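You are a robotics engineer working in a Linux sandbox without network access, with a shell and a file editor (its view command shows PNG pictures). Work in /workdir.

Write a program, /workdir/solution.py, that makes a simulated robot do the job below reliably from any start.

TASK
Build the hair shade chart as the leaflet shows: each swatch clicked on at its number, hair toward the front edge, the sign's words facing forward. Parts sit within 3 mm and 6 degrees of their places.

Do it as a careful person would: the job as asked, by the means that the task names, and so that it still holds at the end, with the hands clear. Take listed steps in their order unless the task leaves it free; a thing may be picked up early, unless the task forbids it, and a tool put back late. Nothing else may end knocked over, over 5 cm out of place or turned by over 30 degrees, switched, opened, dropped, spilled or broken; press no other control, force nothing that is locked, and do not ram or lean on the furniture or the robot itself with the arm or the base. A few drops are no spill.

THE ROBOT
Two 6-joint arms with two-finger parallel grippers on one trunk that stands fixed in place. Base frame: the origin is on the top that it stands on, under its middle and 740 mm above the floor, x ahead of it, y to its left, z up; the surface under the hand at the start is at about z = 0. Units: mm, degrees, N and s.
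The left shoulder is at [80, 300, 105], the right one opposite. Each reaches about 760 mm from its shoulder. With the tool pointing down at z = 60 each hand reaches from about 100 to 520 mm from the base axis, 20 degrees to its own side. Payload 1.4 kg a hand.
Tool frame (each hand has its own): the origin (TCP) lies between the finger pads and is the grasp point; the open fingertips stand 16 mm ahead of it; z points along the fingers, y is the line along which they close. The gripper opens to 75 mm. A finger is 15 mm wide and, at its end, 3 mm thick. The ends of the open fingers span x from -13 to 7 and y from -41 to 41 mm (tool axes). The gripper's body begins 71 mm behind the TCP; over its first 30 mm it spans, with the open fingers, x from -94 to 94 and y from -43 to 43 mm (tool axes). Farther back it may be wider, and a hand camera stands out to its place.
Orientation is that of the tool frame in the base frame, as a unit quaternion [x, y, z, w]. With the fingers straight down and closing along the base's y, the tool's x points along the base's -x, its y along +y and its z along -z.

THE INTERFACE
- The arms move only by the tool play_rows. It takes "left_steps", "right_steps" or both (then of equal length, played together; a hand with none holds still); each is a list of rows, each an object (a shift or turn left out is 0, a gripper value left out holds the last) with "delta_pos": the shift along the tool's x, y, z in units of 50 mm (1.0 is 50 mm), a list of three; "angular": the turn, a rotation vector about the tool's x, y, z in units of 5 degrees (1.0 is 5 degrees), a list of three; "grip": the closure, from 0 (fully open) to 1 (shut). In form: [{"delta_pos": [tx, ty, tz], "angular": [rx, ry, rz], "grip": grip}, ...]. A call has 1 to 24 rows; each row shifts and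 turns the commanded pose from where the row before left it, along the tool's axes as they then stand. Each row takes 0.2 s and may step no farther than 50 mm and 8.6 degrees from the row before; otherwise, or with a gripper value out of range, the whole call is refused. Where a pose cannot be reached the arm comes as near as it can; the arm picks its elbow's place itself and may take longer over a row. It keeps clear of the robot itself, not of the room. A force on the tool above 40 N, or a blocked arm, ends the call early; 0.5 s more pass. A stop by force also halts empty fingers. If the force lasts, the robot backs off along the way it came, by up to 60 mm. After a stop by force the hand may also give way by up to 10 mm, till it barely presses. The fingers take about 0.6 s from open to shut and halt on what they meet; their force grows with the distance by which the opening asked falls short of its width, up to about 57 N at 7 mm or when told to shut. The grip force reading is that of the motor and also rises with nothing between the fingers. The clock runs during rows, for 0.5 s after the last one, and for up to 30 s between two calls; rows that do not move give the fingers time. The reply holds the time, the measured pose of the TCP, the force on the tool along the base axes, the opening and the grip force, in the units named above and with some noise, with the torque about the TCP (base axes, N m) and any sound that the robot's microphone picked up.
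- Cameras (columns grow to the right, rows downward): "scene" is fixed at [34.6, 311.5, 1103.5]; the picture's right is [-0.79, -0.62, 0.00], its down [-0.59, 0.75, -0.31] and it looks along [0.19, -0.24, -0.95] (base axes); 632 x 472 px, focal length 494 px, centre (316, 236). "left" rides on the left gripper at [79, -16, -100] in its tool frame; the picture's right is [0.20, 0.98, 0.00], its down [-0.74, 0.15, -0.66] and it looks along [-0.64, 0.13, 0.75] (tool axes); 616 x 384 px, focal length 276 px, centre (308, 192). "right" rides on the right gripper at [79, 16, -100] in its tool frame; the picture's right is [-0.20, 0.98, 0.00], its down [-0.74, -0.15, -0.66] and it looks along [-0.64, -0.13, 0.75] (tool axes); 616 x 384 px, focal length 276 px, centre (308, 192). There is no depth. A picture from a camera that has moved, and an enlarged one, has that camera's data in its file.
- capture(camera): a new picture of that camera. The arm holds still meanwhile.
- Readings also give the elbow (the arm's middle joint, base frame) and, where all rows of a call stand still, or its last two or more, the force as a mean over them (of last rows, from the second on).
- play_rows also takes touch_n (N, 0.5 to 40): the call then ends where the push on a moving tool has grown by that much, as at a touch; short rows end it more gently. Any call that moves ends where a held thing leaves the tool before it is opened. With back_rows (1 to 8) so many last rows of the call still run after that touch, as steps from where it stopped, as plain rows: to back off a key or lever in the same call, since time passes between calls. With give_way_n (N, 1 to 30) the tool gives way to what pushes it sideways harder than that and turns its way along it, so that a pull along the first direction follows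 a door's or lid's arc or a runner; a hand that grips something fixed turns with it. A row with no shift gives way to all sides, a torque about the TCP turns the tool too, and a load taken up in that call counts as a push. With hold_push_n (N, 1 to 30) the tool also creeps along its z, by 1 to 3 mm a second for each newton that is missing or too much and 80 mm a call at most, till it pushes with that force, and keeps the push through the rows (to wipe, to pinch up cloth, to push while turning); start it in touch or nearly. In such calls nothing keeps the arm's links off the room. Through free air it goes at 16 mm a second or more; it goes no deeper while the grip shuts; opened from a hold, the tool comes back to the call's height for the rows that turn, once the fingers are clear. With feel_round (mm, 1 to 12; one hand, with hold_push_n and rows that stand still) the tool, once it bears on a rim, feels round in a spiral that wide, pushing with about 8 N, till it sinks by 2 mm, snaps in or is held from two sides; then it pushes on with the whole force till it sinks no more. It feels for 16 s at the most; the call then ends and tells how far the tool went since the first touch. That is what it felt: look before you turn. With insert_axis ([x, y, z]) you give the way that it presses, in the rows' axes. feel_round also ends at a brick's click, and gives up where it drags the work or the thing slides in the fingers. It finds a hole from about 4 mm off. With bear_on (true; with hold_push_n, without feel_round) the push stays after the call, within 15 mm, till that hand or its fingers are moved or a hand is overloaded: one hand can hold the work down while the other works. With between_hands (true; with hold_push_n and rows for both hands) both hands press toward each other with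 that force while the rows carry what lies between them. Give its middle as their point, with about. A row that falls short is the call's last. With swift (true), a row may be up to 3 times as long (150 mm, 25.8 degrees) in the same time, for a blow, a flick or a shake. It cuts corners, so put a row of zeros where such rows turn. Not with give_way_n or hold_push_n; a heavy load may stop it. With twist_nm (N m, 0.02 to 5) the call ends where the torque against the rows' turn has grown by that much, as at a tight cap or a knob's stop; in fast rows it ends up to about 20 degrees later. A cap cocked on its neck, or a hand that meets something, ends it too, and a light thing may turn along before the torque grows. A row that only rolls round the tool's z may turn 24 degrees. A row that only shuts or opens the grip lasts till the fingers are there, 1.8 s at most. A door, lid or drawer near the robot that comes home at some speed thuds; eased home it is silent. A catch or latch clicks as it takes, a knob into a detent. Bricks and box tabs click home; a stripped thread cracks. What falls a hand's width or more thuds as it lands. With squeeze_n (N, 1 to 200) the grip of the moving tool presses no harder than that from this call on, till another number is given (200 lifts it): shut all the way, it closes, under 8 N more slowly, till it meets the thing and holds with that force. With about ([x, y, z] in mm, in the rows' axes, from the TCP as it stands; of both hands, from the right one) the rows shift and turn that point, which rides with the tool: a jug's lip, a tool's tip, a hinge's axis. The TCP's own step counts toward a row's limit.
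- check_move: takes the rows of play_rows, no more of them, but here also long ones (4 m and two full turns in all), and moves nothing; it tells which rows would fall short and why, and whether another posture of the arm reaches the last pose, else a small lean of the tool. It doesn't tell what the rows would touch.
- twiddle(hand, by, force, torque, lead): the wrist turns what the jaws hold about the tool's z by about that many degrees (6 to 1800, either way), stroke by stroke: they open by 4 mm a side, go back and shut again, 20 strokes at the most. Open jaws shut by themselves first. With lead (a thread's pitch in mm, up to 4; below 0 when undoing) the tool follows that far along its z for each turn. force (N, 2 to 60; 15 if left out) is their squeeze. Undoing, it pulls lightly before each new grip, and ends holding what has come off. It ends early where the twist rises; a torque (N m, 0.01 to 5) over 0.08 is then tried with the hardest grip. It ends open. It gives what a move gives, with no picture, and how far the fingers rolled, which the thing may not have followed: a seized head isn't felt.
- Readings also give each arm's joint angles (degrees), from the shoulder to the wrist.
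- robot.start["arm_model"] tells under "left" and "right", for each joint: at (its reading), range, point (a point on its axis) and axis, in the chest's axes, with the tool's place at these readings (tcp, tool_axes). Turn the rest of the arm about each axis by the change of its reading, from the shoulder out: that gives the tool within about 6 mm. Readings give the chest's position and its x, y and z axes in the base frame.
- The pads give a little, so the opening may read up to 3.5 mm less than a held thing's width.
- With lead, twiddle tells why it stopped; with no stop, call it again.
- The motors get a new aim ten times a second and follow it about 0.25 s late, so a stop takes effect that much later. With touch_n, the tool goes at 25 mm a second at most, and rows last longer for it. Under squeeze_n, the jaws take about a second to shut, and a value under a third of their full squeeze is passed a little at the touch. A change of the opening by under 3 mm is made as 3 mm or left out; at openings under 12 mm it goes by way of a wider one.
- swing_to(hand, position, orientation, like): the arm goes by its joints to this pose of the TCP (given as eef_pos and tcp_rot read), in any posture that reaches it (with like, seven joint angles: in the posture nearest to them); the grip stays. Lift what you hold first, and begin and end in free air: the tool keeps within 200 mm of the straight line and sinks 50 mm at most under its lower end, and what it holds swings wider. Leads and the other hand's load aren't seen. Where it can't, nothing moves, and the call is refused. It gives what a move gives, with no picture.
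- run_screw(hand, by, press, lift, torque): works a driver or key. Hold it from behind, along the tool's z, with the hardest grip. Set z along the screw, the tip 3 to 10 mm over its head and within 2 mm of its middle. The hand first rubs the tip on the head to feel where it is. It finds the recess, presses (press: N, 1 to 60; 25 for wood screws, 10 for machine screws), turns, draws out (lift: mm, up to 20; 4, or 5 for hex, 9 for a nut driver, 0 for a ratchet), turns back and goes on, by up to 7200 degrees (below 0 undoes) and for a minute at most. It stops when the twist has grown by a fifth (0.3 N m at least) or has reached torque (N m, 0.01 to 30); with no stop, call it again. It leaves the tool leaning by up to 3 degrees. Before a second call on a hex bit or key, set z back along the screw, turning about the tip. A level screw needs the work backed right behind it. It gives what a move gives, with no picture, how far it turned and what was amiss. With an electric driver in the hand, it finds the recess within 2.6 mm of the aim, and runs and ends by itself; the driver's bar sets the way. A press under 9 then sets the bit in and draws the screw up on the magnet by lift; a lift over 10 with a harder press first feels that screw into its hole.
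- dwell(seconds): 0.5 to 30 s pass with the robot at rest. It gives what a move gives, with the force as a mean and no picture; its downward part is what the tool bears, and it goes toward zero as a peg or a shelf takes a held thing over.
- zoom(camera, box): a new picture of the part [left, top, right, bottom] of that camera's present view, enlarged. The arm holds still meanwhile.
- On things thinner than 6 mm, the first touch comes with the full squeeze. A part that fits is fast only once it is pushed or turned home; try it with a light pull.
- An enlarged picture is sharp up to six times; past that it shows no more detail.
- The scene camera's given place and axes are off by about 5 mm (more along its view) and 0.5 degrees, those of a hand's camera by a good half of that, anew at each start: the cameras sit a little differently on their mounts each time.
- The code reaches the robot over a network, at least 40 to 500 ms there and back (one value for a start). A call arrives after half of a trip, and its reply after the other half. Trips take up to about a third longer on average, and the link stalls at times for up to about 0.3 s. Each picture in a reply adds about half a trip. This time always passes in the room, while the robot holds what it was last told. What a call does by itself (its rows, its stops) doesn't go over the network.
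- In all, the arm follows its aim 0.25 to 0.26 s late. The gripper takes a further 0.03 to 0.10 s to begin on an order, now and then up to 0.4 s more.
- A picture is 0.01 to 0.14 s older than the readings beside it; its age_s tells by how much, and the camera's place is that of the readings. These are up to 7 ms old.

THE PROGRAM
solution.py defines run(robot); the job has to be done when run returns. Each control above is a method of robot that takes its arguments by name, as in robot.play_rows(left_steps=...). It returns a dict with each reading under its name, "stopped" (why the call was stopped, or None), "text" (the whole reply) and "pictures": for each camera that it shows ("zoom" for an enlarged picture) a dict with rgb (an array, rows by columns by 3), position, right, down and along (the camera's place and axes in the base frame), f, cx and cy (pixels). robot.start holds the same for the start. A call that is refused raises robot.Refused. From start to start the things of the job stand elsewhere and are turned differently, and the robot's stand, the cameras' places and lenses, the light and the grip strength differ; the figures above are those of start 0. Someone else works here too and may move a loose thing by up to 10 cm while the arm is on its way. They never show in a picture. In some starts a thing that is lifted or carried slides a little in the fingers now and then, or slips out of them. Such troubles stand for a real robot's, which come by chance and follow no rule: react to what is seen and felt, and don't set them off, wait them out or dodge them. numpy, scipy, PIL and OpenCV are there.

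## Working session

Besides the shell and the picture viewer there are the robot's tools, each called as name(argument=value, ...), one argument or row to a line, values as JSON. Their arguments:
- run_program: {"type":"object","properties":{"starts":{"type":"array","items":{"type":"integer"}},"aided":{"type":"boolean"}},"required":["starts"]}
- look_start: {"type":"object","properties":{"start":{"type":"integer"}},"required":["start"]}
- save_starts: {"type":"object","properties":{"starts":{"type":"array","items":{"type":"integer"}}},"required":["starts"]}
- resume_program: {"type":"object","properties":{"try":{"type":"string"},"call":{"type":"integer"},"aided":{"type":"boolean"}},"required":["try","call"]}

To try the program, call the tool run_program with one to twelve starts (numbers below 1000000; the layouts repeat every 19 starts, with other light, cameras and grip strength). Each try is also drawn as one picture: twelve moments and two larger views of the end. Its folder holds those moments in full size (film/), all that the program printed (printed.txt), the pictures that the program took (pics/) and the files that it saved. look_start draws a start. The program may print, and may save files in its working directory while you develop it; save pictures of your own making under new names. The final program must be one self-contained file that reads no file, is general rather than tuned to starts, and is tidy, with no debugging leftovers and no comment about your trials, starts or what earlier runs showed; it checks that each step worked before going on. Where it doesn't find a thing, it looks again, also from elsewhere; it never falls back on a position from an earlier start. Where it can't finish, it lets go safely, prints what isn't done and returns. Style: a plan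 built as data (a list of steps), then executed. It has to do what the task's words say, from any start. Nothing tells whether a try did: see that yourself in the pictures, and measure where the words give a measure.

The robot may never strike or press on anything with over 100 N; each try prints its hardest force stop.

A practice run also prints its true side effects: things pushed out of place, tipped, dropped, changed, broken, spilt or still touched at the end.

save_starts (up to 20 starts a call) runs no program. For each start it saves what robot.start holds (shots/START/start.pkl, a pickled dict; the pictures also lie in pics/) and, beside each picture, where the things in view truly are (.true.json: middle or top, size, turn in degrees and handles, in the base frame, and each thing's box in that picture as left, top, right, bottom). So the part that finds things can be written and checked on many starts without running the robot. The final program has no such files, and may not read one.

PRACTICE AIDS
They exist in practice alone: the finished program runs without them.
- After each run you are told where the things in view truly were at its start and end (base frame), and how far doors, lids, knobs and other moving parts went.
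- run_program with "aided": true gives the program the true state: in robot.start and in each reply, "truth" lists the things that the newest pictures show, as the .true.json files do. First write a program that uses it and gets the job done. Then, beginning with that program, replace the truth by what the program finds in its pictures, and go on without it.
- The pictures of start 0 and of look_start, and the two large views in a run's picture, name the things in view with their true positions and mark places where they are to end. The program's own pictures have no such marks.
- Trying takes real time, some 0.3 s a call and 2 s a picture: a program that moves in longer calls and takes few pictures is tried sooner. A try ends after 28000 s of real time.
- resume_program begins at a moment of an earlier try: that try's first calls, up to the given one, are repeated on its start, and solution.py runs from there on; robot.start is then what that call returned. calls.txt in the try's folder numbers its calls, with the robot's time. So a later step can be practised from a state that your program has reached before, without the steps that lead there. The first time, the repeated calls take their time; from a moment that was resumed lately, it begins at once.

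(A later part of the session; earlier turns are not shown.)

```bash
cd /workdir; awk '$1>=93' runs/008_start3/out.txt | grep -v "settle\|  look" | cut -c1-260 | head -150
```

```text
93 219   in hand warm strip [-0.29 -0.13 0.84 0.34 -0.54 -0.2 ] [0.53 0.83 0. ]
93 219   seen [-0.72 -1.07 -2.38 -1.02 0.57 -0.05]
94 222   relaxed [ 2.64 -2.55 5.28 -1.47 -0.64 -0.07] [ 1.5 -0.4 2.6]
97 226   lying warm strip [-3.51 4.28 -2.41 1.38 -1.95 0.33] [0.53 0.71 0. ]
97 226   RESULT warm strip [-0.87 1.73 2.87 -0.06 -2.57 0.23]
97 226 == CHECKPOINT swatch 9.5 real 517 cpu 47
97 226 no move
97 226 == CHECKPOINT swatch 1.0 real 519 cpu 49
97 226  move right 1.23 False [338. -76. 0.] 0 grip [ 0.13 0. -0.99] [-1. 0. 9.5]
100 236   lying swatch 1.0 [-0.16 0.04 0.31 -0.09 -0.74 -1. ] [0.72 0.85 0.56]
103 242   at [ 0.01 0.51 -0.67 -0.13 0.08 -0.35]
104 244   width 18.5
105 245 == CHECKPOINT picked real 555 cpu 51
107 248   in hand swatch 1.0 [ 0.27 -0. -0.19 0.02 -1.79 -0.03] [0.16 0.9 0.12]
111 254   lying swatch 1.0 [-1.71 0.55 -0.79 0.01 -0.2 0.95] [0.64 0.77 0.49]
111 254 == CHECKPOINT swatch 1.0 real 578 cpu 53
111 254  move left 0.15 True [414.06 169.42 20.2 ] -1 grip [ 0.13 0. -0.99] [-4. 0. 9.5]
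114 262   lying swatch 1.0 [ 0.34 -0.15 -0.62 -0.33 -0.26 -0.48] [0.63 0.81 0.47]
118 271   at [ 1.26 0.1 1.19 -0.18 0.35 -0.16]
119 273   width 18.9
120 275 == CHECKPOINT picked real 616 cpu 54
122 278   in hand swatch 1.0 [-0.42 -0. 0.24 -0.01 3. 0.01] [0.16 0.8 0.18]
122 278   miss [-0.83 -0.45 21.32 0.05 1.81 0.04]
126 287   in hand swatch 1.0 [-0.03 0. 0.06 -0.1 0.46 0.12] [0.15 0.68 0.2 ]
126 287   miss [ 0.31 0.14 15.23 -0.04 0.58 -0.34]
130 295   in hand swatch 1.0 [-0.02 0. 0.07 -0.05 0.45 0.06] [0.15 0.63 0.19]
130 295   miss [ 0.22 -0.07 8.88 -0.1 0.78 -0.09]
131 297   down [-0.9 0.21 2.15 -0.23 0.39 0.02] [ 0.8 -1. 1.4]
132 300   press 4 [-0.75 -0.5 -1.86 -0.01 0.58 0.16] [ 2.6 -1.1 3. ] [ 0.01 0.01 -0.02] 21.2
133 300   in hand swatch 1.0 [-0.14 -0. -0.14 0.03 -0.1 -0.03] [0.15 0.79 0.22]
133 300   seen [-0.7 -0.81 -1.78 -0.08 1.26 0.28]
134 304   press 8 [-1.12 -0.72 -1.89 -0.4 0.37 0.02] [ 0.9 -0.5 8.7] [ 0.05 0.33 -0.01] 21.2
135 304   in hand swatch 1.0 [-0.16 -0. -0.72 0.01 -2.76 -0.01] [0.15 0.8 0.24]
135 304   seen [-0.33 -0.95 -0.04 -0.45 -2.25 0.16]
136 308   press 14 [-0.5 -0.24 -2.35 -0.2 0.33 -0.08] [-0.2 -0.4 12.5] [ 0.03 -0.08 0.01] 21.2
137 308   in hand swatch 1.0 [ 0.24 0. 0.63 -0.02 2.16 0.03] [0.15 0.83 0.23]
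137 308   seen [-0.94 -0.77 -2.37 -0.21 1.98 -0.35]
138 311    !! {'heard': 'snap'}
138 311   press 20 [-0.32 -0.88 -4.3 -0.33 0.29 -0.34] [ 1.7 0.3 19.4] [ 0.02 0.3 -0.02] 21.2
139 311   in hand swatch 1.0 [-0.32 -0. 0.12 0.04 2.18 -0.04] [0.15 0.9 0.23]
139 311   seen [-0.42 -1.09 -3.43 -0.41 2.78 -0.23]
140 315   press 26 [-1.84 0.57 -5.36 -0.2 0.51 -0.07] [ 0.3 -1.2 26.1] [ 0.05 -0.01 -0.05] 21.2
141 315   in hand swatch 1.0 [-0.42 -0. 0.05 -0.01 2.43 0.01] [0.15 0.84 0.21]
141 315   seen [-0.39 -0.54 -2.44 0.17 2.96 -0.08]
142 319   press 32 [-1.51 -0.73 -5.7 0.14 0.47 -0.2 ] [-0.8 -1.9 30.7] [ 0.23 0.38 -0.02] 21.2
143 319   in hand swatch 1.0 [ 0.66 0. 0.12 0.02 -2.4 -0.03] [0.14 0.86 0.1 ]
143 319   seen [ 0.52 -1.13 -3.46 -0.75 -2.56 -0.27]
144 322    !! {'heard': 'pop'}
144 322   relaxed [ 4.8 -3.24 6.81 -1.57 -4.21 -0.37] [-1.3 0.3 4.6]
147 325   lying swatch 1.0 [-4.29 2.16 -0.7 -0.07 0.12 1.9 ] [ 0.52 0.49 -0.43]
147 325   RESULT swatch 1.0 [ 4.8 -3.24 6.81 -1.57 -4.21 -0.37]
147 325 == CHECKPOINT right post real 780 cpu 57
147 325  move right 0.24 True [462.08 -9.35 16. ] 179 grip [-0.38 0. -0.92] [ 0. 0. 54.]
150 332   lying right post [ 0.29 -0.15 -0.3 -0.1 0.26 -2.11] [0.46 0.88 0.35]
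153 337   at [ 0.68 0.47 0.15 -0.05 0.52 0.38]
154 339   width 17.3
155 341 == CHECKPOINT picked real 807 cpu 58
157 346   in hand right post [-0.03 -0.74 0.48 0.69 0.53 0.86] [0.33 0.76 0.17]
157 346   miss [ 1.58 -1.6 24.42 -0.01 0.82 -0.64]
160 352   in hand right post [ 0.09 -0.02 -0.13 0.31 -0.15 0.65] [0.34 0.82 0.17]
160 352   miss [ 0.12 0.95 20.06 0.04 0.03 -0.56]
164 360   in hand right post [ 0.03 -0.15 -0.07 0.1 0.06 0.61] [0.33 0.81 0.17]
164 360   miss [-0.65 -0.83 17.74 -0.23 0.37 -0.64]
168 368   in hand right post [-0.03 -0.09 0.08 0.09 -0.27 0.53] [0.33 0.83 0.17]
168 368   miss [-1.58 0.5 16.81 -0.02 0.48 -0.57]
172 378   down [-1.13 -0.21 10.9 -0.54 0.87 -0.14] [0.2 1.1 4.8]
173 381   press 4 [ 0.18 -0.58 10.35 -0.13 -0.12 -0.2 ] [-0.4 0.2 2. ] [ 0.04 -0.02 0.01] 17.3
174 381   in hand right post [ 0.04 0.02 -0.18 -0.15 1.53 0.17] [0.33 0.8 0.17]
174 381   seen [ 0.88 -1.25 11.32 -0.39 -1.33 -0.17]
175 385   press 8 [ 1.16 -1.32 10.96 -0.61 -0.35 -0.38] [1.9 0.9 8.7] [ 0.03 0.05 -0.01] 17.3
176 385   in hand right post [-0.07 -0.02 -0.07 0.24 -1.39 0.22] [0.32 0.81 0.17]
176 385   seen [-0.52 -1.11 11.25 -0.57 1.12 -0.71]
178 406    !! {'the right tool went since the first touch': [0.5, 0.0, -0.1]}
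178 406   felt [-4.86 -2.59 11.89 -2.84 3.38 -0.13] [ 0.1 0.6 11.3] [-0.05, 0.15, 0.01]
right_gripper_width: 17.3
right_gripper_force: 52.5
right_joint angles: [37.3, 39.6, 0.0, 59.9, 57.2, 101.3, 28.7]
right_elbow: [209.8, -186.1, 309.0]
right joints allow a turn about the tool's z of: [90.0, -150.0]
the right tool went since the first touch: [0.5, 0.0, -0.1]
chest position: [0.2, -0.0, 105.0]
chest axes: [[1.0, 0.0, 0.0002], [0.0, 1.0, 0.0], [-0.0002, 0.0, 1.0]]
179 410   press 14 [ 1.18 -0.16 5.59 0.17 -0.1 0.22] [-0.7 0.6 22.4] [ 0.03 -0.01 0.02] 17.3
180 410   in hand right post [ 0.2 0.07 -0.18 0.13 -0.06 -0.2 ] [0.33 0.85 0.17]
180 410   seen [-2.1 -3.02 11.98 -0.71 0.92 0.73]
181 414   press 20 [-0.04 -1.99 5.6 -0.13 -0.07 0.28] [-1.4 -0.1 26.1] [ 0.16 -0.27 0. ] 17.3
182 414   in hand right post [-0.08 -0.05 0.02 -0.04 0.04 -0.07] [0.32 0.86 0.17]
182 414   seen [ 3.65 0.65 0.07 0.95 -1.45 -0.23]
183 418   press 26 [ 2.73 -0.45 -1.68 0.06 -0.21 0.35] [-2.7 -0.7 35. ] [-0.16 -0.19 -0.01] 17.3
184 418   in hand right post [ 0.02 -0.09 -0.35 0.12 0.77 -0.07] [0.31 0.9 0.17]
184 418   seen [ 0.75 0.37 -5.27 -0.78 -1.26 0.75]
185 421    !! {'stopped': 'stopped in row 5 (right hand): the force on the tool passed its limit at 43 N (the readings are from after the stop); the commanded pose is now the measured one', 'stops so far': '1, the hardest at 43 N'}
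185 421   press 32 [-6.68 -2.96 8.69 -1.47 1.4 0.69] [-0.9 1.2 2.4] [ 0. 0.02 -0.03] 17.3
186 421   in hand right post [ 0.14 0.17 -0.39 -0.06 0.61 -0.02] [0.31 0.88 0.17]
186 421   seen [-1.83 -2.83 12.19 -0.6 1.3 0.66]
187 422    !! {'stops so far': '1, the hardest at 43 N'}
187 422   relaxed [-1.73 -3.05 12.09 -0.71 1.29 0.68] [0.1 0. 2.2]
188 424    !! {'stops so far': '1, the hardest at 43 N'}
189 425    !! {'stops so far': '1, the hardest at 43 N'}
190 425   lying right post [-2.74 -2.3 -0.2 -1.02 -0.41 0.79] [ 0.34 0.49 -0.02]
190 425   RESULT right post [-1.73 -3.05 12.09 -0.71 1.29 0.68]
190 425 == CHECKPOINT left post real 1091 cpu 63
190 425  move right 1.12 False [326. -76. 0.] 100 grip [ 0. -0.26 -0.97] [ 0. 0. 54.]
191 439    !! {'stops so far': '1, the hardest at 43 N'}
192 439   lying left post [ 0.28 0.05 -0.17 -0.36 -0.35 0.02] [0.7 0.84 0.27]
193 441    !! {'stops so far': '1, the hardest at 43 N'}
194 445    !! {'stops so far': '1, the hardest at 43 N'}
195 448    !! {'stops so far': '1, the hardest at 43 N'}
196 448   at [ 2.78 0.75 -0.59 -0.25 0.91 0.21]
197 450    !! {'stops so far': '1, the hardest at 43 N'}
197 450   width 17.3
198 452    !! {'stops so far': '1, the hardest at 43 N'}
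198 452 == CHECKPOINT picked real 1156 cpu 74
199 455    !! {'stops so far': '1, the hardest at 43 N'}
200 455   in hand left post [-0.78 -0.52 0.96 0.78 -0.11 0.64] [0.34 0.87 0.05]
201 458    !! {'stops so far': '1, the hardest at 43 N'}
202 459    !! {'stops so far': '1, the hardest at 43 N'}
203 461    !! {'stops so far': '1, the hardest at 43 N'}
204 461   lying left post [ 0.2 -0.12 0.17 -1.09 -0.94 0.27] [0.59 0.9 0.35]
204 461 == CHECKPOINT left post real 1182 cpu 76
204 461  move left 0.0 True [465.2 190.63 16. ] -1 grip [ 0. -0.26 -0.97] [ 0. 0. 54.]
205 466    !! {'stops so far': '1, the hardest at 43 N'}
206 470    !! {'stops so far': '1, the hardest at 43 N'}
207 470   lying left post [-0.45 0.35 0.14 0.1 -0.46 2.61] [0.55 0.86 0.35]
208 473    !! {'stops so far': '1, the hardest at 43 N'}
209 476    !! {'stops so far': '1, the hardest at 43 N'}
210 479    !! {'stops so far': '1, the hardest at 43 N'}
211 479   at [ 1.01 1.12 1.97 0.26 -0.47 0.16]
212 481    !! {'stops so far': '1, the hardest at 43 N'}
212 481   width 17.3
213 483    !! {'stops so far': '1, the hardest at 43 N'}
213 483 == CHECKPOINT picked real 1217 cpu 78
214 488    !! {'stops so far': '1, the hardest at 43 N'}
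215 488   in hand left post [-0.9 0.32 0.09 0.18 0.96 -0.23] [0.39 0.75 0.35]
215 488   miss [ 2.86 3.16 29.36 1.72 -0.18 0.22]
216 492    !! {'stops so far': '1, the hardest at 43 N'}
217 494    !! {'stops so far': '1, the hardest at 43 N'}
218 497    !! {'stops so far': '1, the hardest at 43 N'}
219 497   in hand left post [ 1. -0.19 -0.6 -0.44 -1.19 0.3 ] [0.42 0.69 0.28]
219 497   miss [-0.74 0.64 19.56 -0.8 -0.03 -0.06]
220 500    !! {'stops so far': '1, the hardest at 43 N'}
221 503    !! {'stops so far': '1, the hardest at 43 N'}
222 505    !! {'stops so far': '1, the hardest at 43 N'}
223 505   in hand left post [ 0.62 -0.02 -0.93 -0.02 -0.58 -0.02] [0.41 0.63 0.14]
223 505   miss [-0.79 0.39 14.99 -0.45 0.21 -0.18]
224 509    !! {'stops so far': '1, the hardest at 43 N'}
225 511    !! {'stops so far': '1, the hardest at 43 N'}
226 514    !! {'stops so far': '1, the hardest at 43 N'}
227 514   in hand left post [ 0.15 -0.18 -0.15 -0.3 -0.04 0.01] [0.4 0.68 0.17]
227 514   miss [-0.44 0.3 15.82 0.05 -0.19 0.15]
```

```bash
cd /workdir; awk '$1>=228' runs/008_start3/out.txt | grep -v "settle\|  look\|{'stops so far" | grep '^[0-9]' | cut -c1-200 | head -90; cat runs/008_start3/printed.txt | tail -20
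```

```text
231 524   down [ 0.4 -1.1 0.53 -0.26 -0.07 -0.13] [-0.3 0.3 -0.5]
232 527   press 4 [ 0.63 -0.65 -1.06 0.07 0.06 -0.24] [0.3 0.5 3.5] [-0.06 -0.03 0.02] 17.3
233 527   in hand left post [-1.36 0.71 0.3 -0.46 -2.71 -0.16] [0.43 0.75 0.16]
233 527   seen [ 1.33 -3.93 -1.11 -2.57 -0.05 0.15]
234 531   press 8 [ 1.31 -2.59 -1.62 -0.46 -0.2 -0.46] [-0.1 0.4 6.2] [-0.06 -0.03 0.02] 17.3
235 531   in hand left post [-0.34 0.03 0.74 -0.15 1.07 -0.38] [0.43 0.7 0.17]
235 531   seen [ 1.53 -3.47 -1.6 0.63 -0.35 -0.25]
236 535   press 14 [ 1.05 -3.31 -2.77 -0.76 -0.09 -0.5 ] [-2.9 0.3 12.8] [-0.1 -0.06 -0.01] 17.3
237 535   in hand left post [-0.47 0.19 0.5 0.02 -0.33 -0.44] [0.43 0.72 0.14]
237 535   seen [ 1.3 -4.7 -3.4 -1.38 0.08 0.03]
238 539   press 20 [ 1.63 -4.4 -4.42 -0.57 -0. -0.39] [-1.1 -0.5 18.3] [-0.19 -0.1 -0.02] 17.3
239 539   in hand left post [-0.05 0.12 0.13 0.05 0.36 -0.46] [0.43 0.75 0.11]
239 539   seen [ 1.64 -4.36 -2.92 -0.24 0.02 -0.08]
240 544   press 26 [-0.22 -4.76 -4.81 -0.88 0.34 -0.27] [-0.9 0.7 23.5] [-0.22 -0.1 0.02] 17.3
241 544   in hand left post [-0.07 0.08 0.13 0.09 -0.24 -0.35] [0.42 0.74 0.07]
241 544   seen [ 1.22 -5.19 -4.46 -1.29 0.47 0.32]
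242 548   press 32 [-0.25 -5.73 -9.98 -0.67 0.66 -0.22] [-1. -0.8 29.4] [-0.25 0.23 -0.02] 17.3
243 548   in hand left post [-0.2 -0.03 0.09 0. 0.31 -0.29] [0.42 0.75 0.11]
243 548   seen [ 1.26 -5.84 -6.07 -0.89 0.33 0.1 ]
244 550   relaxed [ 4.98 -6.32 3.73 -1.45 -0.92 0.28] [-3.5 0.4 1.8]
247 554   lying left post [-3.2 5.56 -1.48 -0.84 -0.42 0.76] [0.59 0.69 0.35]
247 554   RESULT left post [ 1.75 -0.93 2.26 -2.28 -1.37 1.05]
247 554 == CHECKPOINT sign real 1421 cpu 84
247 554  move right 1.61 False [218. -76. 0.] 100 grip [ 0. -0.13 -0.99] [ 0. 0. 50.]
250 564   lying sign [-0.8 1.27 -0.31 0.63 0.71 -0.08] [0.49 0.71 0. ]
254 573   at [ 0.91 -1.32 1.94 0.33 0.1 -0.02]
255 575   width 2.7
256 576 == CHECKPOINT picked real 1461 cpu 87
258 582   in hand sign [ 0.03 -0.27 0.41 -0.06 -0.91 -0.33] [0.42 0.83 0. ]
262 587   lying sign [-0.13 0.6 -0.13 -1.38 -0.36 -0.06] [0.45 0.9 0. ]
262 587 == CHECKPOINT sign real 1490 cpu 89
262 587  move left 0.49 True [463.64 90.64 32. ] -1 grip [ 0. -0.5 -0.87] [ 0. 0. 50.]
265 596   lying sign [-0.23 -0.2 -0.17 0.7 0.04 0.09] [0.26 0.94 0. ]
269 604   at [ 1.92 0.08 -0.66 -0.2 -0.34 0.14]
270 607   width 2.7
271 608 == CHECKPOINT picked real 1525 cpu 91
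274 615   in hand sign [ 0.28 0.36 0.45 -0.51 -1.51 -0.41] [0.38 0.63 0. ]
274 615   miss [ 3.32 1.12 68.7 -1.56 -1.29 0.55]
278 624   in hand sign [-0.11 -0.11 -0.16 -0.36 1.6 0.02] [0.37 0.6 0. ]
278 624   miss [ 0.03 3.39 60.99 1.67 -0.18 0.06]
282 632   in hand sign [ 0.37 -0.21 0.65 -0.43 0.14 0.72] [0.35 0.66 0. ]
282 632   miss [ 0.73 0.62 57.25 0.2 -0.97 -0.23]
286 640   in hand sign [ 0.19 0.09 0.21 0.19 -1.46 0.24] [0.35 0.63 0. ]
286 640   miss [ 0.26 -1.15 58.49 -1.4 -0.09 -0.28]
289 649   down [ 1.93 -0.81 1.81 -0.07 0.34 -0.04] [ 1.7 -0.8 3.4]
290 652   press 4 [1.67 0.81 0.19 0.5 0.1 0.02] [-1.3 1.1 2.1] [-0.09 -0.03 0.01] 2.7
291 652   in hand sign [ 0.73 0.27 1.72 0.21 -1.93 0.53] [0.35 0.69 0. ]
291 652   seen [ 1.15 -1.3 -0.97 -1.33 0.25 -0.7 ]
292 656   press 8 [ 1.34 -1.58 -2.23 -0.23 0.24 -0.31] [0.1 0.4 5.1] [-0.13 -0.01 -0.02] 2.7
293 656   in hand sign [ 0.25 0.22 0.82 0.13 -0.84 0.07] [0.35 0.73 0. ]
293 656   seen [ 1.87 -3.03 -2.09 -1.48 0.28 -0.38]
294 661   press 14 [ 1.75 -0.86 -3.93 0.12 0.03 -0.27] [-1. -0.1 14.1] [ 0.01 0.02 -0.06] 2.7
295 661   in hand sign [ 0.2 0.15 0.76 0.21 -1.42 -0.08] [0.34 0.7 0. ]
295 661   seen [ 1.87 -3.34 -3.37 -1.39 0.15 -0.32]
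296 664   press 20 [ 0.55 -2.8 -4.72 -0.19 0.28 -0.38] [-1.6 0.9 17.5] [-0.22 0.03 -0.11] 2.7
297 664   in hand sign [ 0.16 0.16 0.59 0.09 -0.95 -0.03] [0.34 0.72 0. ]
297 664   seen [ 1.95 -3.65 -4.46 -1.3 0.2 -0.23]
298 668   press 26 [ 1.07 -0.63 -7.33 0.27 0.27 -0.2 ] [ 0.1 -1.3 25.9] [ 0.06 0. -0.06] 2.7
299 668   in hand sign [ 0.26 0.15 0.65 0.04 -0.96 -0.12] [0.34 0.72 0. ]
299 668   seen [ 1.96 -3.37 -6.27 -0.72 0.35 -0.07]
300 672   press 32 [ -0.05 -2.42 -12.06 0.12 0.8 -0.19] [-0.4 0.4 28.2] [-0.36 0.02 -0.05] 2.7
301 672   in hand sign [ 0.09 0.11 0.24 0.09 -0.51 -0.25] [0.34 0.72 0. ]
301 672   seen [ 1.46 -4.5 -9.09 -0.94 0.88 0.19]
302 675   relaxed [ 5.59 -8.26 2.82 -1.94 -0.6 0. ] [-2.4 1.1 -0.2]
305 678   lying sign [-4.37 0.05 -0.13 -0.01 -0.38 -0.34] [0.26 0.97 0. ]
305 678   RESULT sign [ 1.43 -8.27 2.7 -1.94 -0.98 -0.34]
305 678 == CHECKPOINT end real 1742 cpu 96
```

```bash
cd /workdir; awk '$1>=60' runs/008_start4/out.txt | grep -v "settle\|  look\|{'stops so far\|in hand" | grep '^[0-9]' | cut -c1-170 | head -190
```

```text
61 150   lying natural strip [-5.1 3.08 -2.55 1.38 -2.31 -0.32] [0.53 0.63 0. ]
61 150   RESULT natural strip [-0.2 1.81 4.05 0.4 -3.21 -0.29]
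61 150 == CHECKPOINT warm strip real 320 cpu 43
61 150  move left 0.08 True [333. 77.7 16. ] -4 grip [ 0. -0. -1.] [32.1 0. 12.5]
63 153   lying warm strip [-0.04 0.08 0.08 0.04 0.55 -0.14] [0.45 0.86 0. ]
67 161   at [ 0.2 -0.96 -0.81 -0.08 0.01 -0.03]
68 163   width 15.3
69 165 == CHECKPOINT picked real 347 cpu 44
71 169   miss [ 0.2 3.92 27.89 0.66 1.52 -0.34]
75 177   miss [-0.64 -0.23 20.98 0.16 0.4 -0.14]
78 183   miss [-0.67 -0.29 16.95 -0.04 0.26 0.03]
82 191   miss [-0.11 -0.6 16.08 -0.06 0.13 -0.05]
86 201   down [-0.1 1.84 12.01 0.22 -0.41 0.11] [ 1.1 -3. 7.4]
87 204   press 4 [-3.4 0.08 12.33 -0. 0.69 0.09] [ 0.6 -0.2 2.3] [0.01 0.13 0.01] 15.3
88 204   seen [-3.77 0.67 13.49 0.51 0.92 0.1 ]
89 208   press 8 [-6.01 0.79 12.96 0.03 1.4 0.06] [ 0.7 -0.7 7.3] [0.02 0.24 0.03] 15.3
90 208   seen [-5.83 1.33 13.72 0.5 1.4 0.11]
92 228    !! {'the left tool went since the first touch': [1.0, 1.5, 0.2]}
92 228   felt [-1.95 3.01 12.3 -0.33 -1.25 1.67] [-2.1 -0.8 6.8] torque: [0.04, 0.0, 0.03]
93 232   press 14 [-2.95 0.42 6.02 0.09 1.34 1.22] [-0.2 -0.4 17.7] [-0.03 0.16 0.18] 15.3
94 232   seen [-2.02 1.03 7.7 3.74 1.77 1.62]
95 236   press 20 [-4.55 0.07 5.03 0.13 1.78 1.02] [-0.8 -0.6 26.3] [0.11 0.29 0.1 ] 15.6
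96 236   seen [-4.19 0.47 6.47 3.27 1.1 2.13]
97 240   press 26 [-4.64 2.86 2.74 0.88 2.08 1.9 ] [ 1.8 -2.4 32.3] [0.46 0.52 0.25] 15.6
98 240   seen [-1.83 0.54 7.71 3.85 1.67 1.55]
99 242    !! {'stopped': 'stopped in row 3 (left hand): the force on the tool passed its limit at 41 N (the readings are from after the stop); the commanded pose is now t
99 242   press 32 [ 0.79 -0.98 15.26 3.31 0.51 2.17] [ 0.4 -1. 0.3] [ 0.04 -0.04 0.06] 15.6
100 242   seen [-2.8 1. 9.08 4.25 1.34 1.92]
101 244   relaxed [-2.69 0.8 8.98 4.25 1.34 1.92] [-0.3 0.3 0. ]
104 247   lying warm strip [-3.28 -0.28 -0.9 -0.52 -0.32 1.46] [0.56 0.84 0. ]
104 247   RESULT warm strip [-5.93 0.27 8.08 3.73 1.05 3.38]
104 247 == CHECKPOINT swatch 9.5 real 588 cpu 50
104 247 no move
104 247 == CHECKPOINT swatch 1.0 real 589 cpu 51
104 247 no move
104 247 == CHECKPOINT right post real 591 cpu 53
104 247  move right 0.26 True [473.3 -32.57 16. ] 176 grip [-0.38 0. -0.92] [ 0. 0. 54.]
107 258   lying right post [ 0.08 -0.24 0.13 -0.07 0. -1.77] [0.53 0.77 0.35]
111 266   at [ 1.76 2.18 0.71 -0.37 0.75 -0.15]
112 268   width 17.3
113 270 == CHECKPOINT picked real 632 cpu 54
115 274   miss [-0.78 -4.21 37.75 -0.7 -0.3 89.92]
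117 282    !! {'stopped': 'stopped in row 7 (right hand): the held thing left the tool; the commanded pose is now the measured one', 'stops so far': '1, the hardest at 41
117 282 SETBACK stopped in row 7 (right hand): the held thing left the tool; the commanded pose is now the measured one
119 285 == CHECKPOINT right post real 677 cpu 54
119 285  move right 0.29 True [473.3 -32.57 16. ] 176 grip [-0.38 0. -0.92] [ 0. 0. 54.]
121 289   lying right post [ 1.47 -1.01 0.06 -0.06 -0.15 -2.46] [ 0.28 0.19 -0.02]
121 289   find right post [507.07 -29.45 9. ] 68 90 [0.64 0.71 0. ]
121 289 SETBACK it has moved
123 294 == CHECKPOINT right post real 692 cpu 57
123 294 no move
123 294 == CHECKPOINT left post real 700 cpu 64
123 294  move right 1.15 False [ 134. -172. 0.] -40 grip [-0.13 0. -0.99] [ 0. 0. 54.]
125 314   lying left post [-1.79 3.59 0.71 1.02 0.32 -0.45] [0.62 0.68 0.35]
129 321   at [-0.89 0.07 -0.6 0.1 0.29 0.26]
130 323   width 17.3
131 325 == CHECKPOINT picked real 755 cpu 73
138 339   lying left post [-0.1 0.31 -1.14 0.9 0.17 -0.12] [0.67 0.75 0.35]
138 339 == CHECKPOINT left post real 792 cpu 74
138 339  move left 0.05 True [487.54 166.92 16. ] -4 grip [ 0.26 0. -0.97] [ 0. 0. 54.]
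142 351   lying left post [-0.25 -1.19 0.61 -0.81 -0.69 3.87] [0.5 0.8 0.35]
146 359   at [ 4.67 -2.28 2.36 0.2 0.33 0.36]
147 362   width 17.3
148 363 == CHECKPOINT picked real 836 cpu 75
150 368   miss [-51.11 -34.31 13.34 -5.04 10.33 -2.23]
154 378   miss [-48.74 25.32 18.91 2.94 12.73 -0.64]
158 388   miss [-49.43 21.62 13.75 3.87 14. 0.82]
162 398   miss [-26.73 11.14 12.99 2.28 4.71 0.73]
166 410   down [ 55.09 -11.83 18.38 -2.58 -11.12 0.3 ] [ 0.9 -0.4 -0.2]
167 414   press 4 [35.76 -7.67 14.01 -1.3 -6.11 -0.17] [-0.2 0.4 -0.3] [-0.01 0.02 0.02] 17.3
168 414   seen [ 34.16 -11.53 17.27 -2.26 -5.43 0.32]
169 417   press 8 [31.39 -9.57 12.24 -1.57 -5.7 -0.08] [-1.3 0.2 2.5] [-0.01 0.06 -0.02] 17.3
170 417   seen [32.06 -9.97 12.17 -5.84 -3.71 90.08]
173 449    !! {'the left tool went since the first touch': [1.1, 0.0, -0.1], 'stops so far': '1, the hardest at 41 N'}
173 449   felt [ 60.55 -6.54 -9.75 -2.09 -17.42 -1.06] [-1.9 0.6 9.7] : 30.3
175 455   press 14 [ 36.31 -0.64 -18.73 0.87 -8.2 -1.98] [ 5.4 -2.5 20.8] [ 0.34 -0.46 -0.14] 17.3
176 455   seen [ 39.3 -0.54 -18.47 8.14 -6.79 -91.66]
179 468   press 20 [ 35.27 45.54 -19.65 8.8 -8.17 6.27] [ 3.8 3.9 22.4] [ 0.15 -0.05 -0.07] 17.3
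180 468   seen [ 40.11 46.32 -12.31 10.09 1.87 -83.75]
183 481   press 26 [-15.8 60.64 -15.37 13.33 -1.9 -1.72] [ 6.7 1.5 38.2] [-0.07 -0.55 0.06] 17.3
184 481   seen [-16.52 58. -16.31 13.17 -0.99 -0.9 ]
185 483    !! {'stopped': 'stopped in row 5 (left hand): the force on the tool passed its limit at 44 N (the readings are from after the stop); the commanded pose is now 
185 483   press 32 [-2.33 68.15 -2.7 15.12 -4.82 0.43] [0.6 0.2 0. ] [ 0.04 -0.08 0. ] 17.3
186 483   seen [-2.33 68.15 -2.7 15.12 -4.82 0.43]
187 485   relaxed [-6.39 59.68 -7.22 12.73 -3.84 0.47] [-0.5 -0.1 0.5]
190 488   lying left post [ 7.07 -2.16 -0.09 -0.27 1.65 2.34] [ 0.38 0.2 -0.02]
190 488   RESULT left post [-6.39 59.68 -7.22 12.73 -3.84 0.47]
190 488 == CHECKPOINT sign real 1245 cpu 81
190 488  move right 2.11 True [480.42 67.17 32. ] -4 grip [ 0. 0.79 -0.61] [ 0. 25. 50.]
193 500   lying sign [ 0.6 -0.7 0.5 -0.19 0.81 -1.18] [0.41 0.73 0. ]
197 510   at [ 4.17 -0.97 1.43 -0.71 0.08 -0.01]
198 512   width 2.7
199 514 == CHECKPOINT picked real 1294 cpu 86
201 517   miss [-3.18 -1.34 68.72 -0.87 0.99 -0.12]
205 526   miss [-2.49 0.11 65.38 -0.1 0.77 -0.06]
209 535   miss [ 0.67 -0.14 59.4 -0.28 0.27 -0.18]
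213 543   miss [-2.38 -0.09 54.65 0.51 0.3 0.27]
217 556   down [ 1.72 2.02 4.88 0.36 -0.45 -0.04] [-0.8 -1.2 -0.4]
218 559   press 4 [ 1.52 0.29 3.62 0.06 -0.1 -0.22] [0.6 0.9 3.6] [ 0.22 -0.01 -0.01] 2.7
219 559   seen [-3.66 8.2 9.82 0.37 -3.07 1.04]
220 564   press 8 [-1.81 4.48 6.76 0.63 0.42 0.57] [-0.5 -0.8 5.1] [ 0.41 -0.11 -0.05] 2.7
221 564   seen [-3.3 8.89 8.9 0.78 0.18 1.6 ]
222 568   press 14 [-5.63 4.83 5.21 0.19 0.84 0.81] [ 0.3 2.2 12.3] [ 0.08 -0.05 0. ] 2.7
223 568   seen [-4.65 6.36 7.3 2.13 0.78 0.53]
224 573   press 20 [-7.11 5.07 4.89 0.28 1.33 0.91] [ 1.7 -0.2 16.7] [ 0.37 -0.08 -0.05] 2.7
225 573   seen [-4.58 4.28 6.01 2.2 1.61 0.84]
226 578   press 26 [-6.27 0.77 -1.39 -0.64 1.31 0.65] [ 1.5 -0.4 24. ] [ 0.34 -0.15 -0.03] 2.7
227 578   seen [-8.11 -0.46 -4.48 -0.13 1.77 0.39]
228 582    !! {'stopped': 'stopped in row 14 (right hand): the arm was blocked; the commanded pose is now the measured one', 'stops so far': '3, the hardest at 44 N'}
228 582   press 32 [-1.25 12.63 13.81 3.71 -0.99 1.35] [-0.6 -0.4 -0.8] [0.02 0.01 0.04] 2.7
229 582   seen [-3.15 6.34 9.47 2.27 -0.95 1.27]
230 585   relaxed [-6.73 0.74 5.78 0.71 -0. 0.94] [-1.6 -0.7 2. ]
233 587   lying sign [ 0.79 4.07 -0.49 -0.29 -1.5 -0.82] [ 0.17 0.52 -0.13]
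233 587   RESULT sign [-6.73 0.74 5.78 0.71 -0. 0.94]
233 587 == CHECKPOINT end real 1502 cpu 93
```

```bash
cd /workdir; ls runs/008_start3 | tr '\n' ' ' | cut -c1-3000; echo; awk '$1>=112 && $1<=170' runs/008_start4/out.txt | grep -v "{'stops so far" | cut -c1-220
```

```text
c0027.pkl c0035.pkl c0062.pkl c0071.pkl c0097.pkl c0105.pkl c0111.pkl c0120.pkl c0147.pkl c0155.pkl c0190.pkl c0198.pkl c0204.pkl c0213.pkl c0247.pkl c0256.pkl c0262.pkl c0271.pkl c0305.pkl calls.txt film film.png log.pkl out.txt pics printed.txt s0011_survey.jpg s0014_cal.jpg s0016_cal.jpg s0018_cal.jpg s0022_cal.jpg s0024_cal.jpg s0026_cal.jpg s0029_lying.jpg s0033_at.jpg s0037_held.jpg s0041_held.jpg s0045_held.jpg s0048_held.jpg s0050_held.jpg s0052_held.jpg s0054_held.jpg s0056_held.jpg s0058_held.jpg s0062_lying.jpg s0065_lying.jpg s0069_at.jpg s0074_held.jpg s0078_held.jpg s0080_held.jpg s0083_held.jpg s0085_held.jpg s0087_held.jpg s0089_held.jpg s0091_held.jpg s0093_held.jpg s0097_lying.jpg s0100_lying.jpg s0103_at.jpg s0107_held.jpg s0111_lying.jpg s0114_lying.jpg s0118_at.jpg s0122_held.jpg s0126_held.jpg s0130_held.jpg s0133_held.jpg s0135_held.jpg s0137_held.jpg s0139_held.jpg s0141_held.jpg s0143_held.jpg s0147_lying.jpg s0150_lying.jpg s0153_at.jpg s0157_held.jpg s0160_held.jpg s0164_held.jpg s0168_held.jpg s0174_held.jpg s0176_held.jpg s0180_held.jpg s0182_held.jpg s0184_held.jpg s0186_held.jpg s0190_lying.jpg s0192_lying.jpg s0196_at.jpg s0200_held.jpg s0204_lying.jpg s0207_lying.jpg s0211_at.jpg s0215_held.jpg s0219_held.jpg s0223_held.jpg s0227_held.jpg s0233_held.jpg s0235_held.jpg s0237_held.jpg s0239_held.jpg s0241_held.jpg s0243_held.jpg s0247_lying.jpg s0250_lying.jpg s0254_at.jpg s0258_held.jpg s0262_lying.jpg s0265_lying.jpg s0269_at.jpg s0274_held.jpg s0278_held.jpg s0282_held.jpg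 s0286_held.jpg s0291_held.jpg s0293_held.jpg s0295_held.jpg s0297_held.jpg s0299_held.jpg s0301_held.jpg s0305_lying.jpg scene.pkl solution.py 

112 268   width 17.3
113 270 == CHECKPOINT picked real 632 cpu 54
115 274   look right [ 1.35 -1.02 1.57 -0.09 -0.23 -0.08] sigma [3.09 3.17 2.42 0.63 0.66 0.59] 0.57 189
115 274   in hand right post [-1.55 1.37 0.75 0.56 1.34 -0.16] [0.31 0.53 0. ]
115 274   miss [-0.78 -4.21 37.75 -0.7 -0.3 89.92]
117 282    !! {'stopped': 'stopped in row 7 (right hand): the held thing left the tool; the commanded pose is now the measured one', 'stops so far': '1, the hardest at 41 N'}
117 282 SETBACK stopped in row 7 (right hand): the held thing left the tool; the commanded pose is now the measured one
119 285 == CHECKPOINT right post real 677 cpu 54
119 285  move right 0.29 True [473.3 -32.57 16. ] 176 grip [-0.38 0. -0.92] [ 0. 0. 54.]
121 289   look right [-1.09 -1.11 -0.7 -0.14 0.31 -0.28] sigma [2.35 2.64 2.35 0.51 0.55 0.51] 0.37 1115
121 289   look right [-1.12 -1.12 -0.74 -0.14 0.34 -0.28] sigma [5.86 6.61 5.87 1.27 1.38 1.29] 0.37 1114
121 289   lying right post [ 1.47 -1.01 0.06 -0.06 -0.15 -2.46] [ 0.28 0.19 -0.02]
121 289   find right post [507.07 -29.45 9. ] 68 90 [0.64 0.71 0. ]
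121 289 SETBACK it has moved
123 294 == CHECKPOINT right post real 692 cpu 57
123 294 no move
123 294 == CHECKPOINT left post real 700 cpu 64
123 294  move right 1.15 False [ 134. -172. 0.] -40 grip [-0.13 0. -0.99] [ 0. 0. 54.]
125 314   look right [-2.13 -1.59 0.61 0.94 -1.71 -0.05] sigma [2.73 2.65 2.04 0.55 0.58 0.5 ] 0.53 432
125 314   lying left post [-1.79 3.59 0.71 1.02 0.32 -0.45] [0.62 0.68 0.35]
127 319    settle [-1.21 -0.78 -2.42 0.17 -0.54 -0.16] [-0.05 0.36 0.23 -0.24 -0.45 0.15] [-0.33 -0.05 -0.56 -0.11 0.05 -0.08]
128 321    settle [-0.53 0.89 -1.22 0.15 -0.02 -0.17] [-0.2 -0.19 0.51 -0.4 -0.16 -0.03] [-0.37 0.2 -0.4 -0.28 -0.27 0.02]
129 321   look right [ 1.06 1.04 -0.51 0.32 -1. -0.5 ] sigma [1.48 1.4 1.51 0.43 0.45 0.36] 0.59 459
129 321   at [-0.89 0.07 -0.6 0.1 0.29 0.26]
130 323   width 17.3
131 325 == CHECKPOINT picked real 755 cpu 73
134 334   look right [-1.28 -0.11 -2.48 -0.59 -0.18 -0.29] sigma [3.11 3.26 2.38 0.76 0.71 0.65] 0.5 660
134 334   in hand left post [ 0.21 0.04 2.39 0.23 -0.32 0.61] [0.38 0.78 0.17]
138 339   look right [-0.83 1.86 0.43 0.36 0.69 -0.2 ] sigma [1.36 1.5 1.6 0.42 0.48 0.34] 0.51 771
138 339   lying left post [-0.1 0.31 -1.14 0.9 0.17 -0.12] [0.67 0.75 0.35]
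138 339 == CHECKPOINT left post real 792 cpu 74
138 339  move left 0.05 True [487.54 166.92 16. ] -4 grip [ 0.26 0. -0.97] [ 0. 0. 54.]
142 351   look left [-2.21 -1.63 -1.41 0.36 -0.36 -0.14] sigma [2.7 2.63 2.5 0.58 0.57 0.53] 0.53 1576
142 351   lying left post [-0.25 -1.19 0.61 -0.81 -0.69 3.87] [0.5 0.8 0.35]
144 356    settle [12.49 -5.79 -3.06 1.55 1.13 0.81] [-0.98 1.59 -2.83 1.29 1.74 -0.15] [-0.05 0.01 -0.59 0.2 0.11 0.12]
145 359    settle [ 3.61 -1.17 1.81 0.25 0.47 0.26] [-0.2 0.16 -0.89 0.51 0.47 0.03] [-0.74 1.12 -2.57 1.1 1.33 0.01]
146 359   look left [-1.15 1.02 -0.65 0.07 0.12 -0.12] sigma [1.43 1.39 1.38 0.35 0.35 0.34] 0.5 1388
146 359   at [ 4.67 -2.28 2.36 0.2 0.33 0.36]
147 362   width 17.3
148 363 == CHECKPOINT picked real 836 cpu 75
150 368   look left [-0.84 2.86 2.22 0.07 -1.47 -0.12] sigma [2.32 2.35 1.71 0.5 0.49 0.45] 0.47 618
150 368   in hand left post [ 1.6 0.09 1.44 1.17 -1.72 -0.04] [0.4 0.6 0. ]
150 368   miss [-51.11 -34.31 13.34 -5.04 10.33 -2.23]
151 372    settle [ 40.04 -28.26 -2.69 5.72 10.17 0.78] [-1.83 -1.3 -0.04 -7.4 7.6 -1.26] [-0.88 1.23 -3.19 1.46 1.66 0.03]
152 375    settle [ 39.08 -26.35 -2.81 6.49 10.23 0.49] [-1.24 -1.28 -0.07 -7.31 8.43 -0.92] [-2.16 0.33 -3.22 -0.54 3.66 -0.85]
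153 378    settle [35.22 21.79 -6.03 -2.56 9.12 1.39] [ 1.46 -0.15 -0.32 -8.85 -0.51 2.2 ] [-3.03 -0.57 -3.26 -2.54 5.66 -1.49]
154 378   look left [ 0.94 -0.35 0.86 -0.25 -1.19 -0.38] sigma [1.39 1.44 1.37 0.38 0.41 0.35] 0.5 378
154 378   in hand left post [ 0.07 -0.22 -0.03 -0.44 3.09 -0.19] [0.41 0.62 0. ]
154 378   miss [-48.74 25.32 18.91 2.94 12.73 -0.64]
155 382    settle [ 35.65 20.35 -12.7 -3.75 8.78 1.12] [ 0.78 0.46 0.21 -9.84 -1.75 1.12] [-2. -0.67 -3.49 -4.54 5.3 0.05]
156 385    settle [ 33.25 19.36 -11.89 -4.14 8.24 0.93] [ 0.55 0.27 0.48 -9.48 -2.26 0.72] [-1.46 -0.35 -3.34 -6.54 4.07 0.83]
157 388    settle [33.22 15.45 -7.4 -3.27 7.94 0.38] [ 0.44 0.28 -0.49 -8.1 -1.47 0.13] [-1.08 -0.16 -3. -8.54 2.49 1.34]
158 388   look left [ 0.03 -2.2 0.27 -0.19 -1.02 -0.63] sigma [1.39 1.38 1.35 0.37 0.38 0.34] 0.53 359
158 388   in hand left post [ 0.47 0.11 -0.05 -0.53 5.95 -0.15] [0.43 0.64 0. ]
158 388   miss [-49.43 21.62 13.75 3.87 14. 0.82]
159 392    settle [32.37 12.89 -6.29 -2.83 7.9 1.12] [ 0.2 -0.05 -0.27 -7.88 -1.15 0.51] [ -0.77 0.04 -3.35 -10.54 1.47 1.42]
160 395    settle [26.07 8.89 -4.43 -2.05 6.44 0.63] [ 0.09 -0.18 -0.05 -6.41 -0.69 0.09] [ -0.63 0. -3.53 -12.54 0.66 1.78]
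161 398    settle [17.57 4.44 -2.75 -0.75 4.23 0.74] [ 0.06 0.01 -0.21 -4.06 0.13 0.4 ] [ -0.56 -0.12 -3.57 -14.54 0.18 1.84]
162 398   look left [-4.32 -3.66 -0.13 0.03 -0.86 0.36] sigma [1.52 1.51 1.47 0.38 0.39 0.37] 0.53 330
162 398   in hand left post [-1.16 1.67 -3.28 -1.33 0.38 0.16] [0.45 0.54 0. ]
162 398   miss [-26.73 11.14 12.99 2.28 4.71 0.73]
163 402    settle [-75.93 -19.95 0.45 4.24 -17.21 -3. ] [-0.15 -0.76 1.94 16.63 0.41 -1.87] [ -0.52 -0.12 -3.71 -16.54 0.27 2.12]
164 405    settle [-62.14 -13.56 3.7 3.12 -14.48 -1.52] [ 0.05 -0.43 0.85 14.46 0.21 -0.38] [ -0.63 -0.65 -2.35 -14.54 0.56 0.81]
165 408    settle [-51.12 -11.73 5.58 2.6 -12.55 -1.08] [-0.06 -0.01 -0.32 13.17 0.07 -0.16] [ -0.6 -0.95 -1.76 -12.54 0.71 0.55]
166 410   down [ 55.09 -11.83 18.38 -2.58 -11.12 0.3 ] [ 0.9 -0.4 -0.2]
167 414   press 4 [35.76 -7.67 14.01 -1.3 -6.11 -0.17] [-0.2 0.4 -0.3] [-0.01 0.02 0.02] 17.3
168 414   look left [ 0.15 1.26 2.81 -0.17 0.7 1. ] sigma [1.54 1.59 1.58 0.41 0.41 0.39] 0.59 136
168 414   in hand left post [ 0.78 -0.74 -0.64 0.55 1.88 -0.11] [0.44 0.48 0. ]
168 414   seen [ 34.16 -11.53 17.27 -2.26 -5.43 0.32]
169 417   press 8 [31.39 -9.57 12.24 -1.57 -5.7 -0.08] [-1.3 0.2 2.5] [-0.01 0.06 -0.02] 17.3
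170 417   look left [ 0.07 1.02 1.44 -0.11 0.44 0.44] sigma [1.21 1.29 1.49 0.4 0.39 0.35] 0.54 139
170 417   in hand left post [ 0.37 -0.01 -0.43 -0.33 -0.37 -0.25] [0.44 0.5 0.33]
170 417   seen [32.06 -9.97 12.17 -5.84 -3.71 90.08]
```

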